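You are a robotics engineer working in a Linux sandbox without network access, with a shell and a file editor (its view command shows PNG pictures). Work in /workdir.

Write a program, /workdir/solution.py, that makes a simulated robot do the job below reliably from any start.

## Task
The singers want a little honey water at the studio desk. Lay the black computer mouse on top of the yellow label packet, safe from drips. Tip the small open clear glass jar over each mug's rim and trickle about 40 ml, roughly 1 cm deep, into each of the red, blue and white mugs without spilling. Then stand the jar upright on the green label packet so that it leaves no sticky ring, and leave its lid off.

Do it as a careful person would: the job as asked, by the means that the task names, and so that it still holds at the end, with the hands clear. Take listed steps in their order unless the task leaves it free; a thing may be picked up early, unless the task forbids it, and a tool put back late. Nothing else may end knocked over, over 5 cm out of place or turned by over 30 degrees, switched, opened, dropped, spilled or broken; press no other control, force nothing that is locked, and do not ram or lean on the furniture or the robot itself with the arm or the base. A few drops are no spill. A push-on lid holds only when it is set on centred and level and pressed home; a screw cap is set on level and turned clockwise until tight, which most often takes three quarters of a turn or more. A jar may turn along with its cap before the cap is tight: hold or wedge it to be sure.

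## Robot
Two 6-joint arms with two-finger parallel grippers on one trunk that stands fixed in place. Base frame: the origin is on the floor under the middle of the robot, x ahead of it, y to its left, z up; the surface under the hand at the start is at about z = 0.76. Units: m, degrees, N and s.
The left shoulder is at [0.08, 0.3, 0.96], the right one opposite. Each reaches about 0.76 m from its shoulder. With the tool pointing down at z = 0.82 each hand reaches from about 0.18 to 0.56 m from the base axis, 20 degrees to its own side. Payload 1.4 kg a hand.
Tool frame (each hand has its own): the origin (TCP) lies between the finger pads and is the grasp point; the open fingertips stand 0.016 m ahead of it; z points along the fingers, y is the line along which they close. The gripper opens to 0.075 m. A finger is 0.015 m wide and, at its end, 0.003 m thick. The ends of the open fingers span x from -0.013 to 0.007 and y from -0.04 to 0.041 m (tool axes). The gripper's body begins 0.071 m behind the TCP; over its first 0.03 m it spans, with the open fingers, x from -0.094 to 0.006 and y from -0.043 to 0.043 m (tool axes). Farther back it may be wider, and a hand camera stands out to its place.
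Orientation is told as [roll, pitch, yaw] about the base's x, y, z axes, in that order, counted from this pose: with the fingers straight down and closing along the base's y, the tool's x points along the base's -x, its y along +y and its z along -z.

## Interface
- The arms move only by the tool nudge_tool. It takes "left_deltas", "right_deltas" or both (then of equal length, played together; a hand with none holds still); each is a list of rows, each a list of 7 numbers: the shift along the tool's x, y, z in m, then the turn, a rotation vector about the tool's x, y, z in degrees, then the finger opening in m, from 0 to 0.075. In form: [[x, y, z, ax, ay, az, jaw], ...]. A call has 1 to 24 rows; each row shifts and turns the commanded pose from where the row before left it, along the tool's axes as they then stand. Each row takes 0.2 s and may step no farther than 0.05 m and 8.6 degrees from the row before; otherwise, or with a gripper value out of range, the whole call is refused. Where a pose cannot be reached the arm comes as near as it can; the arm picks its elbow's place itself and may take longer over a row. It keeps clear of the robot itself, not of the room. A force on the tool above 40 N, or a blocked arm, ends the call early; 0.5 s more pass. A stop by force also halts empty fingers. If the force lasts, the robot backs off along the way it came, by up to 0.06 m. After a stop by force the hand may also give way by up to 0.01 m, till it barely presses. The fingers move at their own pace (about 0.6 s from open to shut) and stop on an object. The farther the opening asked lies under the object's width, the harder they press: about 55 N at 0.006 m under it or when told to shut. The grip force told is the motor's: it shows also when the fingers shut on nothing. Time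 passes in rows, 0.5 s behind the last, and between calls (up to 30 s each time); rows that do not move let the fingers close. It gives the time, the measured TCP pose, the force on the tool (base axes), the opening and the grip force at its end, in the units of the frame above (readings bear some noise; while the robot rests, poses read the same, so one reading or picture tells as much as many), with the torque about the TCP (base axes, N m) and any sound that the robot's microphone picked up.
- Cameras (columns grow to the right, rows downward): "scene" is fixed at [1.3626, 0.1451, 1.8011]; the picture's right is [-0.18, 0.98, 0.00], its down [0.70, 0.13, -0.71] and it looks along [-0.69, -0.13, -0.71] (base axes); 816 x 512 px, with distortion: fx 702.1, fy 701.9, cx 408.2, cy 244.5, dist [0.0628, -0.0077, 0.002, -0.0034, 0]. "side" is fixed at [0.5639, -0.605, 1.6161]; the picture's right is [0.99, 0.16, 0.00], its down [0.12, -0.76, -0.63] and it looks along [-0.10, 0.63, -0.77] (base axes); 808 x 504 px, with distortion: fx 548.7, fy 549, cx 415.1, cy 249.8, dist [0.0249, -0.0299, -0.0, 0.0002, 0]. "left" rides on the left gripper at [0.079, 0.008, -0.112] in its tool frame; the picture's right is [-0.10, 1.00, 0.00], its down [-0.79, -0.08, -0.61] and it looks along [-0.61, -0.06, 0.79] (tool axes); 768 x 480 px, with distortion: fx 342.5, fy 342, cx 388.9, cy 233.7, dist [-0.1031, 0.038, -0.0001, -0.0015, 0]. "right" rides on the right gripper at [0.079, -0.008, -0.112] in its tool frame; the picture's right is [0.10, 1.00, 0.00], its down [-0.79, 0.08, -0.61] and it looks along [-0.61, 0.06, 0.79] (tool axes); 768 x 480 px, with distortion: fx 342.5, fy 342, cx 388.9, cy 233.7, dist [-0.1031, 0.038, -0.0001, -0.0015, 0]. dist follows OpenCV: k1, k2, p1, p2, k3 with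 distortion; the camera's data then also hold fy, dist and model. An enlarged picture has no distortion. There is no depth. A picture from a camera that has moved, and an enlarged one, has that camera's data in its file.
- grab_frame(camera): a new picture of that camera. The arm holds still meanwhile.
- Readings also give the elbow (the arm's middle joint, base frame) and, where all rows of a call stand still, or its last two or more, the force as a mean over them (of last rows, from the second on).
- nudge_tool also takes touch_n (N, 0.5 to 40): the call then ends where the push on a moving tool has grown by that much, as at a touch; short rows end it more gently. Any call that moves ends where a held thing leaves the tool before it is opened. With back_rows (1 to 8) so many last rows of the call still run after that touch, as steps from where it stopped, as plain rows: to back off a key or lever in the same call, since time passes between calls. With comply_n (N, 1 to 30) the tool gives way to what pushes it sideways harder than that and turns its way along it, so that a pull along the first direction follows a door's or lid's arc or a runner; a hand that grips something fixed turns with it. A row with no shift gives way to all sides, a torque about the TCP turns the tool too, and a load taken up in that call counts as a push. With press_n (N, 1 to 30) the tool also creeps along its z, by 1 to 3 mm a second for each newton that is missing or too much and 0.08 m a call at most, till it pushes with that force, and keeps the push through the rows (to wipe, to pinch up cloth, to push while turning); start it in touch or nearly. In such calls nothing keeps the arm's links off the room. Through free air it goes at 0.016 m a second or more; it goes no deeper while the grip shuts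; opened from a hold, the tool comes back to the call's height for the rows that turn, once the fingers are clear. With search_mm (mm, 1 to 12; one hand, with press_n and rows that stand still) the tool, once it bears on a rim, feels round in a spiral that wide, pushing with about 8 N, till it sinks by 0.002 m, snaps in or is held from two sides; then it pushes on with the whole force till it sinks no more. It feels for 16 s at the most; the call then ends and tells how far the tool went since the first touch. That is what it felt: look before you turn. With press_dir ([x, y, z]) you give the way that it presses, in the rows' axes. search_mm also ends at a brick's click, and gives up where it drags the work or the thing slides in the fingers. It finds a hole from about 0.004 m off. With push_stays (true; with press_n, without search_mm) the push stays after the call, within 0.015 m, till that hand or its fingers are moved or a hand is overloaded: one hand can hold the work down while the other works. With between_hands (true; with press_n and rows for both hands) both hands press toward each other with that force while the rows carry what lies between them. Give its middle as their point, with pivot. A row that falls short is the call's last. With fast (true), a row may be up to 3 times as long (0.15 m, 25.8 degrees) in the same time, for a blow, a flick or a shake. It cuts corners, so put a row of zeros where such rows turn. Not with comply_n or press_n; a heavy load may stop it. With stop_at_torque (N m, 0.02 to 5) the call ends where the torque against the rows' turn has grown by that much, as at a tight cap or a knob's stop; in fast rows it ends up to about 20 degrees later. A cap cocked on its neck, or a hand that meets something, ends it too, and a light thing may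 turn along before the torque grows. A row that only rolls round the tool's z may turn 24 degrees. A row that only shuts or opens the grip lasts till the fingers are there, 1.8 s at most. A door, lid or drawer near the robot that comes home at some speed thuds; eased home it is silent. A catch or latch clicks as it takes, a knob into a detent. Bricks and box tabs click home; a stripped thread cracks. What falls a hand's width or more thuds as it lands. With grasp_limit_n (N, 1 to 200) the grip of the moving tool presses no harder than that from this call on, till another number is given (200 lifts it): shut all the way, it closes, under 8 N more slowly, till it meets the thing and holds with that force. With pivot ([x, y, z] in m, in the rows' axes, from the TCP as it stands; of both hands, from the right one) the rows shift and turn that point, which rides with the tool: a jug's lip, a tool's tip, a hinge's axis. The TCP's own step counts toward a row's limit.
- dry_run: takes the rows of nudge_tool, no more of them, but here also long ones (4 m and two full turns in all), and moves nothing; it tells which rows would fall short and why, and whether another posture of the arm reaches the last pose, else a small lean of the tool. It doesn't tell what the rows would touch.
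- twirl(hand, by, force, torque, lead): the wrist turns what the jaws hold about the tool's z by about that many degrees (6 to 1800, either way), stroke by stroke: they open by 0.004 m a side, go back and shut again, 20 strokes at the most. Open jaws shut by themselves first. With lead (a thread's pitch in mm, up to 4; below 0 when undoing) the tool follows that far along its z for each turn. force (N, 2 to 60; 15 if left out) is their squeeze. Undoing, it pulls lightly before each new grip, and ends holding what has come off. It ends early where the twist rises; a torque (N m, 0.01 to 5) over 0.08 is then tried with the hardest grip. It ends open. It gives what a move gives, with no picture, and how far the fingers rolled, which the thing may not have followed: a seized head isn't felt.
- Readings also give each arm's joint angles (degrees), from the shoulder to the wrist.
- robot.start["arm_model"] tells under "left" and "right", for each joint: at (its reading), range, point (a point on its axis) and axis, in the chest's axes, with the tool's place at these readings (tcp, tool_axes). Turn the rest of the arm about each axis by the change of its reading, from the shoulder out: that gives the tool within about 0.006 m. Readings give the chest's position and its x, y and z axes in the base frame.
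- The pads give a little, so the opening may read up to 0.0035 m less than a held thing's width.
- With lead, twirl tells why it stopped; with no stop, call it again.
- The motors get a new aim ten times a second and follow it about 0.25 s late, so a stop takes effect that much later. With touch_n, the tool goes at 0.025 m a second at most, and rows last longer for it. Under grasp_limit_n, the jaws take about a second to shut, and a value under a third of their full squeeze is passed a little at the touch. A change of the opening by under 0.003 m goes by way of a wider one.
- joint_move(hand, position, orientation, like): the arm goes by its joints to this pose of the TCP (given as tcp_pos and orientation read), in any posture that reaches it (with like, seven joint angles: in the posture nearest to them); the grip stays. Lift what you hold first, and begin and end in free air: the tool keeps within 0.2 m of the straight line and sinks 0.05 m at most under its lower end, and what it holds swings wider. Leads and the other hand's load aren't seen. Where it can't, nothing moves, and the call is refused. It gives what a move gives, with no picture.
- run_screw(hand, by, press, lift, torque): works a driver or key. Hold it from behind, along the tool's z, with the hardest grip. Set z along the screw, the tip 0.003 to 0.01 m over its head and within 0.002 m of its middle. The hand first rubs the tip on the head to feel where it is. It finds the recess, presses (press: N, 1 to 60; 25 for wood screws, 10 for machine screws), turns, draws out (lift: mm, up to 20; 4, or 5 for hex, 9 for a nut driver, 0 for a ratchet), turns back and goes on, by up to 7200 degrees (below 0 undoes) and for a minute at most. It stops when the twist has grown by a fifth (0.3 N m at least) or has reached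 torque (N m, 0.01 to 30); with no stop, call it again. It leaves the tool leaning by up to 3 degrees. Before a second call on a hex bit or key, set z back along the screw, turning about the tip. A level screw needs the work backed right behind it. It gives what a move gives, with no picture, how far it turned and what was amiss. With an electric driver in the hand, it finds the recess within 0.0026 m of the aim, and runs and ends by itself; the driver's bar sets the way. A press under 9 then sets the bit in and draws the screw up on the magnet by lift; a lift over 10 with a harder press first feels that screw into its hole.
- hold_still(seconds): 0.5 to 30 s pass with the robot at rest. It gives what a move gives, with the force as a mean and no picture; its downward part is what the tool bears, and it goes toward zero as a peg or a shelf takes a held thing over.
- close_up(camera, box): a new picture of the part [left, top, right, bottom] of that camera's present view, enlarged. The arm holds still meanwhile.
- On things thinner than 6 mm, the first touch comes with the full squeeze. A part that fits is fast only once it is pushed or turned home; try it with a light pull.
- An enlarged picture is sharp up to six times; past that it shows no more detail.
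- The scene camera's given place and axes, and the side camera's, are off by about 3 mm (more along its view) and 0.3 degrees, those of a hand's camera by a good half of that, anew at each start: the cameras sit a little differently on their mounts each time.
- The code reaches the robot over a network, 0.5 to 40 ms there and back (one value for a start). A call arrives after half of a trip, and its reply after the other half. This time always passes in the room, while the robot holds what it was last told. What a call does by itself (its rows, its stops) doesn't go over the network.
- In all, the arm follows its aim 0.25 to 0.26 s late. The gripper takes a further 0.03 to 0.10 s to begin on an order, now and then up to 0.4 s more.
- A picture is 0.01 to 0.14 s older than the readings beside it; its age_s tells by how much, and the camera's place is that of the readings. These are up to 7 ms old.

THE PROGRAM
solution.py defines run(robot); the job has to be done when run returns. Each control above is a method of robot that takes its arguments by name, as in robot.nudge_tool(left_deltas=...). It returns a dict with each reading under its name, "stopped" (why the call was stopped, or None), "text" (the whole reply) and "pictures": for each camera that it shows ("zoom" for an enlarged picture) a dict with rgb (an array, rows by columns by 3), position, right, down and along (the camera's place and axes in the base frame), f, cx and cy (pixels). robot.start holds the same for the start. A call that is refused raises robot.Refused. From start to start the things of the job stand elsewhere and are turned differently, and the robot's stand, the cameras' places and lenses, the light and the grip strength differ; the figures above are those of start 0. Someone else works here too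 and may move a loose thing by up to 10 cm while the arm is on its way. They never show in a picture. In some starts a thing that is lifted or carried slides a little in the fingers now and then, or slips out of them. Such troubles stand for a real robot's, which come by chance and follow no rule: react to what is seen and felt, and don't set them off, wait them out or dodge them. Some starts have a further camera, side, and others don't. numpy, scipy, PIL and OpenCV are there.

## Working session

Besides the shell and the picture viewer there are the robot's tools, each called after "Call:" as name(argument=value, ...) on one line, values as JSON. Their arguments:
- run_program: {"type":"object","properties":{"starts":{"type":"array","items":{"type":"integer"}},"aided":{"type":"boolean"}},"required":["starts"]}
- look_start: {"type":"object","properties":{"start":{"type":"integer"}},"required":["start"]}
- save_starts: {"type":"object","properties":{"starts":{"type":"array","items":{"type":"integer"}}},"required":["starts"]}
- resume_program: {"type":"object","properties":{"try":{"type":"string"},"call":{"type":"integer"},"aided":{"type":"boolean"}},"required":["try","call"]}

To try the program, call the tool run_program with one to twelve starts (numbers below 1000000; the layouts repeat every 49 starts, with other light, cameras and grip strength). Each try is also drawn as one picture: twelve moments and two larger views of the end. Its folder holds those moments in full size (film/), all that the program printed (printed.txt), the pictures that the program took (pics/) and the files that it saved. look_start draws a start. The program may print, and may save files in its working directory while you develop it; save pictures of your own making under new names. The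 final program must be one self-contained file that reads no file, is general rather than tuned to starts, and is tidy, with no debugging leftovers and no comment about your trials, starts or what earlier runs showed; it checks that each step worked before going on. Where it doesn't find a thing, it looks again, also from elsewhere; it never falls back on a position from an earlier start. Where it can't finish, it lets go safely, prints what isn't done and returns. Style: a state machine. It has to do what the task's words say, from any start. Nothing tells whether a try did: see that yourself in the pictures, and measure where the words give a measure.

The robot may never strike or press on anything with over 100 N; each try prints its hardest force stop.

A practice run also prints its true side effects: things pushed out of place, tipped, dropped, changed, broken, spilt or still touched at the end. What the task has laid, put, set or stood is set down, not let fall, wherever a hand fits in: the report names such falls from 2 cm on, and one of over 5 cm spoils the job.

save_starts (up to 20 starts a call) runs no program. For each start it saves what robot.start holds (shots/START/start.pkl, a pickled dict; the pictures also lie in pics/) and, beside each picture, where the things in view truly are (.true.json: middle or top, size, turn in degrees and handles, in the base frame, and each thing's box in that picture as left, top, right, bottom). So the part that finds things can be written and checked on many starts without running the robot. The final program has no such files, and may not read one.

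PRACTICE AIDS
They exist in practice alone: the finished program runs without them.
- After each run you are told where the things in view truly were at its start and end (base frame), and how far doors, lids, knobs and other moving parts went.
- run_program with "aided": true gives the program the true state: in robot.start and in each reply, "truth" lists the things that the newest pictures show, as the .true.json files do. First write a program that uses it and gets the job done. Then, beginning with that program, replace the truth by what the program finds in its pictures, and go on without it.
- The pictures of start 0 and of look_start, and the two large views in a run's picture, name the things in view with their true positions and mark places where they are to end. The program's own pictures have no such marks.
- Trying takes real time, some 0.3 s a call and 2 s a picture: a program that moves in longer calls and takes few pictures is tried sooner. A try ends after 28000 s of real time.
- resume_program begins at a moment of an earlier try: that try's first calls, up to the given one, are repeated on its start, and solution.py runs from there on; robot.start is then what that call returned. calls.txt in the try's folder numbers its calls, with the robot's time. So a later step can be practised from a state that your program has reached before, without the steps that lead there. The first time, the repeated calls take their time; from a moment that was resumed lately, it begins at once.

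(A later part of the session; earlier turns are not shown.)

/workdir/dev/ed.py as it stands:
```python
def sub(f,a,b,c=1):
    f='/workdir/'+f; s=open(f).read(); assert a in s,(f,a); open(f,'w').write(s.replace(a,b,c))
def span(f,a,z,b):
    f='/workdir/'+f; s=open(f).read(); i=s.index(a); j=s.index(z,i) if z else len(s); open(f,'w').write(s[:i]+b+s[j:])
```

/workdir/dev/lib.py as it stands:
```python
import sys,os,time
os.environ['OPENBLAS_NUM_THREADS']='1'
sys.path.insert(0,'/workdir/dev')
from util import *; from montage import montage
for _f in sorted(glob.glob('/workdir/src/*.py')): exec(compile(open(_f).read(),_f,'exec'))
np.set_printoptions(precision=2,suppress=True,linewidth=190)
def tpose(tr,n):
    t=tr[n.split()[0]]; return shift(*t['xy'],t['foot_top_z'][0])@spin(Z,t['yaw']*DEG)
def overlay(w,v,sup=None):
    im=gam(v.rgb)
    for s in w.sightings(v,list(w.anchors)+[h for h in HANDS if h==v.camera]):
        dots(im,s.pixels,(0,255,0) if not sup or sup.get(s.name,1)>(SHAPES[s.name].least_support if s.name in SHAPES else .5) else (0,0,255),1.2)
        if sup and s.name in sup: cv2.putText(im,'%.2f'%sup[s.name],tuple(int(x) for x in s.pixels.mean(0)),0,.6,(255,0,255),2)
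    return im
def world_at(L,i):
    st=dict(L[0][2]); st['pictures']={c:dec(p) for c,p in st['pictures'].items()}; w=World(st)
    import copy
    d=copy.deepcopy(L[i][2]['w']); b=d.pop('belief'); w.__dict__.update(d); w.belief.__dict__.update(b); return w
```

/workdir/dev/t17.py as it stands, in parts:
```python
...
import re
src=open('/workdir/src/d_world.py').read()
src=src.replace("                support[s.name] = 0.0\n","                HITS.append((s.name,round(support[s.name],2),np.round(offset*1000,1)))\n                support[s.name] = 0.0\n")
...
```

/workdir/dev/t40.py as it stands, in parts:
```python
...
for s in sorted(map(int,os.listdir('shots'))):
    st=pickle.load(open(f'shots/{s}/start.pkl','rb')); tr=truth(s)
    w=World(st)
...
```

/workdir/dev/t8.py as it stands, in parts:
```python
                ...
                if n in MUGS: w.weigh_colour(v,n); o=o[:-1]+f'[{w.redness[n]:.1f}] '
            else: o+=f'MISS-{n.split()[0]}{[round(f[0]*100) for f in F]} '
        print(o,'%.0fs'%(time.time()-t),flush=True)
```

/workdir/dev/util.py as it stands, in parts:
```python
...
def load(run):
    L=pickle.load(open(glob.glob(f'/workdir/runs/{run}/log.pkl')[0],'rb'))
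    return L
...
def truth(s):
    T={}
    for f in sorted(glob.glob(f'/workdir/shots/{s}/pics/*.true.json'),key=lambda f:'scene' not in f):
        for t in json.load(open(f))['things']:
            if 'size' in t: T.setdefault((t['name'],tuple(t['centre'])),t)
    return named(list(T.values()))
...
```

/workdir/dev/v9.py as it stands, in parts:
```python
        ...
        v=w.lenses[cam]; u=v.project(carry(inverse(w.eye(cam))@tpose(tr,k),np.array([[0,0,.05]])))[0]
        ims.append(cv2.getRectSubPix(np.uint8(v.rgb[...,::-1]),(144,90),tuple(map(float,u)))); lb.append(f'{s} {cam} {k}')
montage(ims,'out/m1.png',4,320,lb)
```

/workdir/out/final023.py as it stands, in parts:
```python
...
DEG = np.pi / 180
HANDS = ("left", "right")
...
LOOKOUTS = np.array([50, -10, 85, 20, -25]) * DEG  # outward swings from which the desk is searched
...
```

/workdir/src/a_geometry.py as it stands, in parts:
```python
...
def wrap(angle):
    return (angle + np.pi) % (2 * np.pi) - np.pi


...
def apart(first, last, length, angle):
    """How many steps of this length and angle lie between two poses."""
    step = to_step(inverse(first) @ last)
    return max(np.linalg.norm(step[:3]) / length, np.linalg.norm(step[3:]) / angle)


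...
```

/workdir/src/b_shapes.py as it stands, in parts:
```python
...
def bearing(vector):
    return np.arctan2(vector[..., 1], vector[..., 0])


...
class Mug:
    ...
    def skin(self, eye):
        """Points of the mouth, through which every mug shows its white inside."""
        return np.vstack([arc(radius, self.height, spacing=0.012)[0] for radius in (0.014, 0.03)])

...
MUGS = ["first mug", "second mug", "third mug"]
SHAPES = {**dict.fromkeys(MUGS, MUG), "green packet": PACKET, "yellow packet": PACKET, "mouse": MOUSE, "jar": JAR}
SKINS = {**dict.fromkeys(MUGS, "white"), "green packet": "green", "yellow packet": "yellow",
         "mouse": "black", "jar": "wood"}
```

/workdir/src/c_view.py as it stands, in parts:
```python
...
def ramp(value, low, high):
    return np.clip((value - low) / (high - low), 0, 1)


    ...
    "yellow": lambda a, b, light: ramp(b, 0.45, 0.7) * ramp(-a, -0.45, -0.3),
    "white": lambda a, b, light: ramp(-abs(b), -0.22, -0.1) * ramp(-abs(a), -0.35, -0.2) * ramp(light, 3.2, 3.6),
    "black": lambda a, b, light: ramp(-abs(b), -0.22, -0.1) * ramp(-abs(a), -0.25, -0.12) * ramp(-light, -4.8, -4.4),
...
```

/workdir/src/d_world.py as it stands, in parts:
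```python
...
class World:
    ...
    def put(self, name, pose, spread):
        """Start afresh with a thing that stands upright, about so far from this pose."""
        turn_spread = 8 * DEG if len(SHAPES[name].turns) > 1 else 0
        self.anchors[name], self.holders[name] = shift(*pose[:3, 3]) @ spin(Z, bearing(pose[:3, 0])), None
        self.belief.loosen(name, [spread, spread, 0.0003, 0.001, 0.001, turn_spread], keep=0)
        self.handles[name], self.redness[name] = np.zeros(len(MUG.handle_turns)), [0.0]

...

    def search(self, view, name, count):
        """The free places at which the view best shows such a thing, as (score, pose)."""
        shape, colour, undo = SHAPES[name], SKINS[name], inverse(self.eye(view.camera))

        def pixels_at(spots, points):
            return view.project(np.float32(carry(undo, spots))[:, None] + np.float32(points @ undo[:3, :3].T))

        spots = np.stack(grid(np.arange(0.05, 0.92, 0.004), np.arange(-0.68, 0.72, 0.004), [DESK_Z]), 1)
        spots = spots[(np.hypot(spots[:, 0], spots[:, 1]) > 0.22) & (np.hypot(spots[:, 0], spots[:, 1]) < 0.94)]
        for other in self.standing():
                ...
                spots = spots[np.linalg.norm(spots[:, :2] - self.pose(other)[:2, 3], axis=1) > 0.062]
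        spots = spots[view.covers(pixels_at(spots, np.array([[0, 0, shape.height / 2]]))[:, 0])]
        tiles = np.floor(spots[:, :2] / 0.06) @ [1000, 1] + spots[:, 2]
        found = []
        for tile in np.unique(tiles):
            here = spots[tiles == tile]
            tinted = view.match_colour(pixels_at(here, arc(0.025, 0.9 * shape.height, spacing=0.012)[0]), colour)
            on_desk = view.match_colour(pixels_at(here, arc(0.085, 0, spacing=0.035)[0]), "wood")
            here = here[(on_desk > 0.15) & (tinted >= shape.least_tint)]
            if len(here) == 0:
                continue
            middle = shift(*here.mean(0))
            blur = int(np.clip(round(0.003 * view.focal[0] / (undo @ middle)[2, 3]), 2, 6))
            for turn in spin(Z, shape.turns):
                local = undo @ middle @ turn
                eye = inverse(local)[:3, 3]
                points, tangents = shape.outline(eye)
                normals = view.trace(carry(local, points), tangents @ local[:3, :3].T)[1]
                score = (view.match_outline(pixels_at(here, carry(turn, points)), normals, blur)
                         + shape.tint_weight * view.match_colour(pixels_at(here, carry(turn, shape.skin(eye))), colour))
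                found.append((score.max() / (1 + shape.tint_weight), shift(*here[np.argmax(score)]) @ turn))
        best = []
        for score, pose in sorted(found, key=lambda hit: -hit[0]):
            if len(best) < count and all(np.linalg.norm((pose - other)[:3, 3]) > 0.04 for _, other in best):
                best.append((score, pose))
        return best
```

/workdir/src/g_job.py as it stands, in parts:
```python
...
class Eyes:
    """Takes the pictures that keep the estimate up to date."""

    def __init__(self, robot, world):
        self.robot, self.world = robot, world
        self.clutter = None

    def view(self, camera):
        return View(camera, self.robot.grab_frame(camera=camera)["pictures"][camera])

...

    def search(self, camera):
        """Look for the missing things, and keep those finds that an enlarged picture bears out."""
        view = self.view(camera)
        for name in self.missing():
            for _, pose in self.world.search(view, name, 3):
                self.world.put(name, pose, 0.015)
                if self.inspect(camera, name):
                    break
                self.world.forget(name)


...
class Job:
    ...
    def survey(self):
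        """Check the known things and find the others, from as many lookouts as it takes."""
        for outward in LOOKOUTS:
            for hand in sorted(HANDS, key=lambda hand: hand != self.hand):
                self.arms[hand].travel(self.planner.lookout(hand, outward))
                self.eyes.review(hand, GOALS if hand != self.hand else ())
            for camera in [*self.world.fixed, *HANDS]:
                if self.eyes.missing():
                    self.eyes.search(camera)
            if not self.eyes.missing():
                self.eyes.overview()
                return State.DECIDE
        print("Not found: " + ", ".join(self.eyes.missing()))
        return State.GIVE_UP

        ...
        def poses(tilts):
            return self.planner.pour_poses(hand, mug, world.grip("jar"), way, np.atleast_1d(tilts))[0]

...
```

View /workdir/out/m1.png

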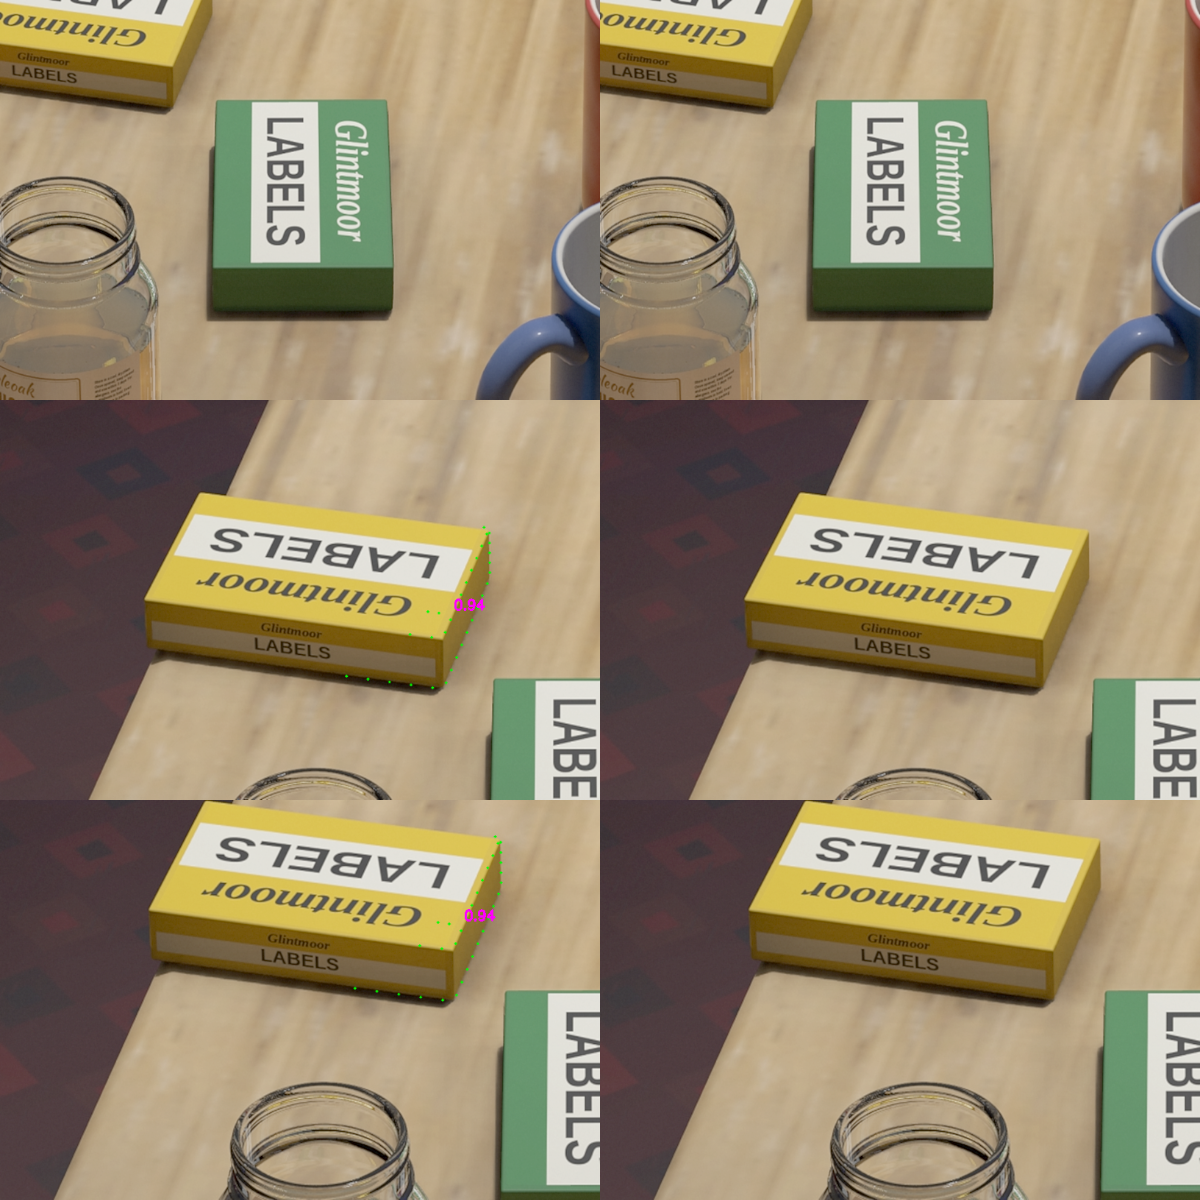

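```bash
cd /workdir && grep -n "def apart" -A6 src/a_geometry.py && grep -n '"white"' src/*.py && cd dev && python3 - <<'E'
from ed import *
sub('src/c_view.py','''    "white": lambda a, b, light: ramp(-abs(b), -0.22, -0.1) * ramp(-abs(a), -0.35, -0.2) * ramp(light, 3.2, 3.6),''',
'''    "pale": lambda a, b, light: ramp(-abs(b), -0.26, -0.14) * ramp(-abs(a - 0.1), -0.4, -0.25) * ramp(light, 2.9, 3.4),''')
sub('src/b_shapes.py','dict.fromkeys(MUGS, "white")','dict.fromkeys(MUGS, "pale")')
sub('src/b_shapes.py','shows its white inside','shows its pale inside')
sub('src/d_world.py','''    def search(self, view, name, count):
        """The free places at which the view best shows such a thing, as (score, pose)."""''',
'''    def search(self, view, name, effort):
        """The free places at which the view best shows such a thing, as poses.

        With more effort (from 0 on) there are more of them, and less is asked of their colour."""''')
sub('src/d_world.py','''(tinted >= shape.least_tint)]''','''(tinted >= shape.least_tint * (1 - effort / 2))]''')
sub('src/d_world.py','''found.append((score.max() / (1 + shape.tint_weight), shift''','''found.append((score.max(), shift''')
sub('src/d_world.py','''        for score, pose in sorted(found, key=lambda hit: -hit[0]):
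            if len(best) < count and all(np.linalg.norm((pose - other)[:3, 3]) > 0.04 for _, other in best):
                best.append((score, pose))
''','''        for _, pose in sorted(found, key=lambda hit: -hit[0]):
            if len(best) < 4 + 2 * effort and all(apart(pose, other, 0.04, 150 * DEG) > 1 for other in best):
                best.append(pose)
''')
sub('src/g_job.py','''    def search(self, camera):''','''    def search(self, camera, effort):''')
sub('src/g_job.py','''for _, pose in self.world.search(view, name, 3):''','''for pose in self.world.search(view, name, effort):''')
sub('src/g_job.py','''        for outward in LOOKOUTS:''','''        for effort, outward in enumerate(LOOKOUTS):''')
sub('src/g_job.py','''self.eyes.search(camera)''','''self.eyes.search(camera, effort)''')
E
cd .. && cat > dev/t42.py <<'E'
from lib import *
K=dict(zip(SHAPES,['red','blue','white','green','yellow','mouse','jar']))
effort=int(sys.argv[2])
for s in sorted(map(int,os.listdir('shots')))[int(sys.argv[1])::2]:
    st=pickle.load(open(f'shots/{s}/start.pkl','rb')); tr=truth(s); 
    for cam in [c for c in st['pictures'] if c not in HANDS][:1]:
        t=time.time()
        w=World(st); v=w.lenses[cam]; o=f'{s} {cam} '
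        for n in SHAPES:
            F=w.search(v,n,effort); hit=None
            for r,p in enumerate(F):
                for k in (['red','blue','white'] if n in MUGS else [K[n]]):
                    dy=wrap(bearing(p[:3,0])-tr[k]['yaw']*DEG)/DEG
                    if n=='mouse': dy=(dy+90)%180-90
                    if len(SHAPES[n].turns)==1: dy=0
                    if hit is None and np.linalg.norm(p[:2,3]-tr[k]['xy'])<.03 and abs(dy)<25: hit=r,k,p
            if hit:
                r,k,p=hit; w.put(n,p,.015)
                if r: o+=f'{k}#{r} '
            else: o+=f'MISS-{n.split()[0]} '
        print(o,'%.0fs'%(time.time()-t),flush=True)
E
(python3 dev/t42.py 0 0 > out/a.txt & python3 dev/t42.py 1 0 > out/b.txt; wait); sort -n out/a.txt out/b.txt | tr '\n' ';'
```

```text
55:def apart(first, last, length, angle):
56-    """How many steps of this length and angle lie between two poses."""
57-    step = to_step(inverse(first) @ last)
58-    return max(np.linalg.norm(step[:3]) / length, np.linalg.norm(step[3:]) / angle)
59-
60-
61-def between(first, last, steps):
src/_head.py:22:SERVING_ORDER = ("red", "blue", "white")
src/b_shapes.py:243:SKINS = {**dict.fromkeys(MUGS, "white"), "green packet": "green", "yellow packet": "yellow",
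src/c_view.py:28:    "white": lambda a, b, light: ramp(-abs(b), -0.22, -0.1) * ramp(-abs(a), -0.35, -0.2) * ramp(light, 3.2, 3.6),
src/d_world.py:118:        return sorted(MUGS, key=lambda name: np.mean(self.redness[name]))[("blue", "white", "red").index(colour)]
0 scene  16s;1 scene  14s;2 scene  15s;3 scene  13s;4 scene  11s;5 scene  11s;6 scene  16s;7 scene  17s;8 scene  13s;9 scene  16s;10 scene  15s;11 scene  16s;12 scene  15s;13 scene  12s;14 scene  14s;15 scene  14s;16 scene  16s;17 scene jar#1  10s;18 scene  14s;19 scene  13s;20 scene  15s;21 scene jar#1  13s;22 scene  14s;23 scene  16s;24 scene  14s;25 scene  14s;26 scene  15s;27 scene  15s;28 scene  12s;29 scene  15s;30 scene  15s;31 scene  13s;32 scene white#1  13s;33 scene  14s;34 scene  13s;35 scene  16s;36 scene jar#1  12s;37 scene  13s;38 scene  15s;39 scene jar#2  13s;40 scene yellow#2 MISS-jar  11s;41 scene  11s;42 scene jar#2  13s;43 scene  14s;44 scene  8s;45 scene  12s;46 scene  11s;47 scene  9s;49 scene  13s;50 scene  10s;61 scene  10s;62 scene  8s;
```

```bash
cd /workdir && sed -e 's/\[:1\]:/[1:2]:/' dev/t42.py > dev/t43.py && (python3 dev/t43.py 0 0 > out/a.txt & python3 dev/t43.py 1 0 > out/b.txt; wait); sort -n out/a.txt out/b.txt | tr '\n' ';'
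```

```text
0 side MISS-third MISS-jar  15s;1 side jar#1  10s;2 side  12s;3 side  13s;4 side jar#1  14s;5 side  12s;6 side  12s;7 side red#2 MISS-green MISS-mouse  8s;8 side MISS-mouse MISS-jar  12s;9 side MISS-third MISS-green MISS-mouse  11s;10 side  10s;11 side MISS-third yellow#1 MISS-mouse MISS-jar  9s;12 side  11s;13 side  10s;14 side  13s;15 side  9s;16 side  10s;17 side MISS-yellow MISS-mouse jar#1  10s;18 side  13s;19 side  11s;20 side  11s;21 side MISS-third yellow#1 jar#2  9s;22 side  11s;23 side white#2  10s;24 side MISS-third yellow#2 mouse#2 MISS-jar  13s;25 side  14s;26 side jar#1  12s;27 side jar#2  13s;28 side  14s;29 side  15s;30 side MISS-yellow jar#1  11s;31 side MISS-jar  12s;32 side MISS-yellow MISS-mouse  9s;33 side  12s;34 side  12s;35 side MISS-third  13s;36 side jar#2  11s;37 side green#1 MISS-mouse MISS-jar  11s;38 side MISS-third  10s;39 side jar#1  14s;40 side  10s;41 side jar#1  9s;42 side MISS-third green#1 jar#2  8s;43 side MISS-third jar#2  13s;44 side yellow#1 jar#1  9s;45 side MISS-jar  11s;46 side jar#3  12s;47 side  10s;49 side blue#1 MISS-third MISS-jar  14s;50 side  13s;61 side  9s;62 side  9s;
```

```bash
cd /workdir && (timeout 500 python3 dev/t42.py 36 2 > out/a.txt & timeout 500 python3 dev/t42.py 37 2 > out/b.txt; wait); sort -n out/a.txt out/b.txt | tr '\n' ';'
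```

```text
36 scene jar#1  93s;37 scene  101s;38 scene  104s;39 scene jar#2  90s;40 scene yellow#2 MISS-jar  118s;41 scene  78s;42 scene jar#2  110s;43 scene  79s;44 scene  69s;45 scene  81s;
```

```bash
cd /workdir/dev && python3 - <<'E'
from ed import *
sub('src/d_world.py','shape.least_tint * (1 - effort / 2)','shape.least_tint / (1 + effort)')
E
cd .. && awk 'length>120{print FILENAME": "FNR}' src/*.py; (timeout 300 python3 dev/t42.py 38 3 > out/a.txt & timeout 300 python3 dev/t42.py 39 3 > out/b.txt; wait); sort -n out/a.txt out/b.txt | tr '\n' ';'; cat dev/final.sh; dev/final.sh; cp -r src src_bak028; python3 -c "
for l in [41,47,40,45,15,8,3,24,31,12,20]: print(l, l+49*20, end=' | ')"; ls runs | sed 's/.*start//' | sort -n | uniq | tr '\n' ' '
```

```text
38 scene  15s;39 scene jar#2  13s;40 scene yellow#2 jar#8  13s;41 scene  14s;42 scene jar#2  18s;43 scene  14s;44 scene  11s;45 scene  14s;46 scene  17s;47 scene  15s;49 scene  15s;50 scene  11s;61 scene  14s;62 scene  12s;#!/bin/bash
cd /workdir; python3 - <<'P'
import glob
open('solution.py','w').write('\n\n\n'.join(open(f).read().strip('\n') for f in sorted(glob.glob('src/*.py')))+'\n')
P
41 1021 | 47 1027 | 40 1020 | 45 1025 | 15 995 | 8 988 | 3 983 | 24 1004 | 31 1011 | 12 992 | 20 1000 | 0 1 2 3 4 5 6 7 8 9 10 11 12 13 14 15 16 17 18 19 20 21 22 23 24 25 26 27 28 29 30 31 32 33 34 35 36 37 38 39 40 41 42 43 44 45 46 47 49 98 147 196 245 1037 2012 3040 4023 5005 6040 7024 8015 9018 10005 11047 
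```

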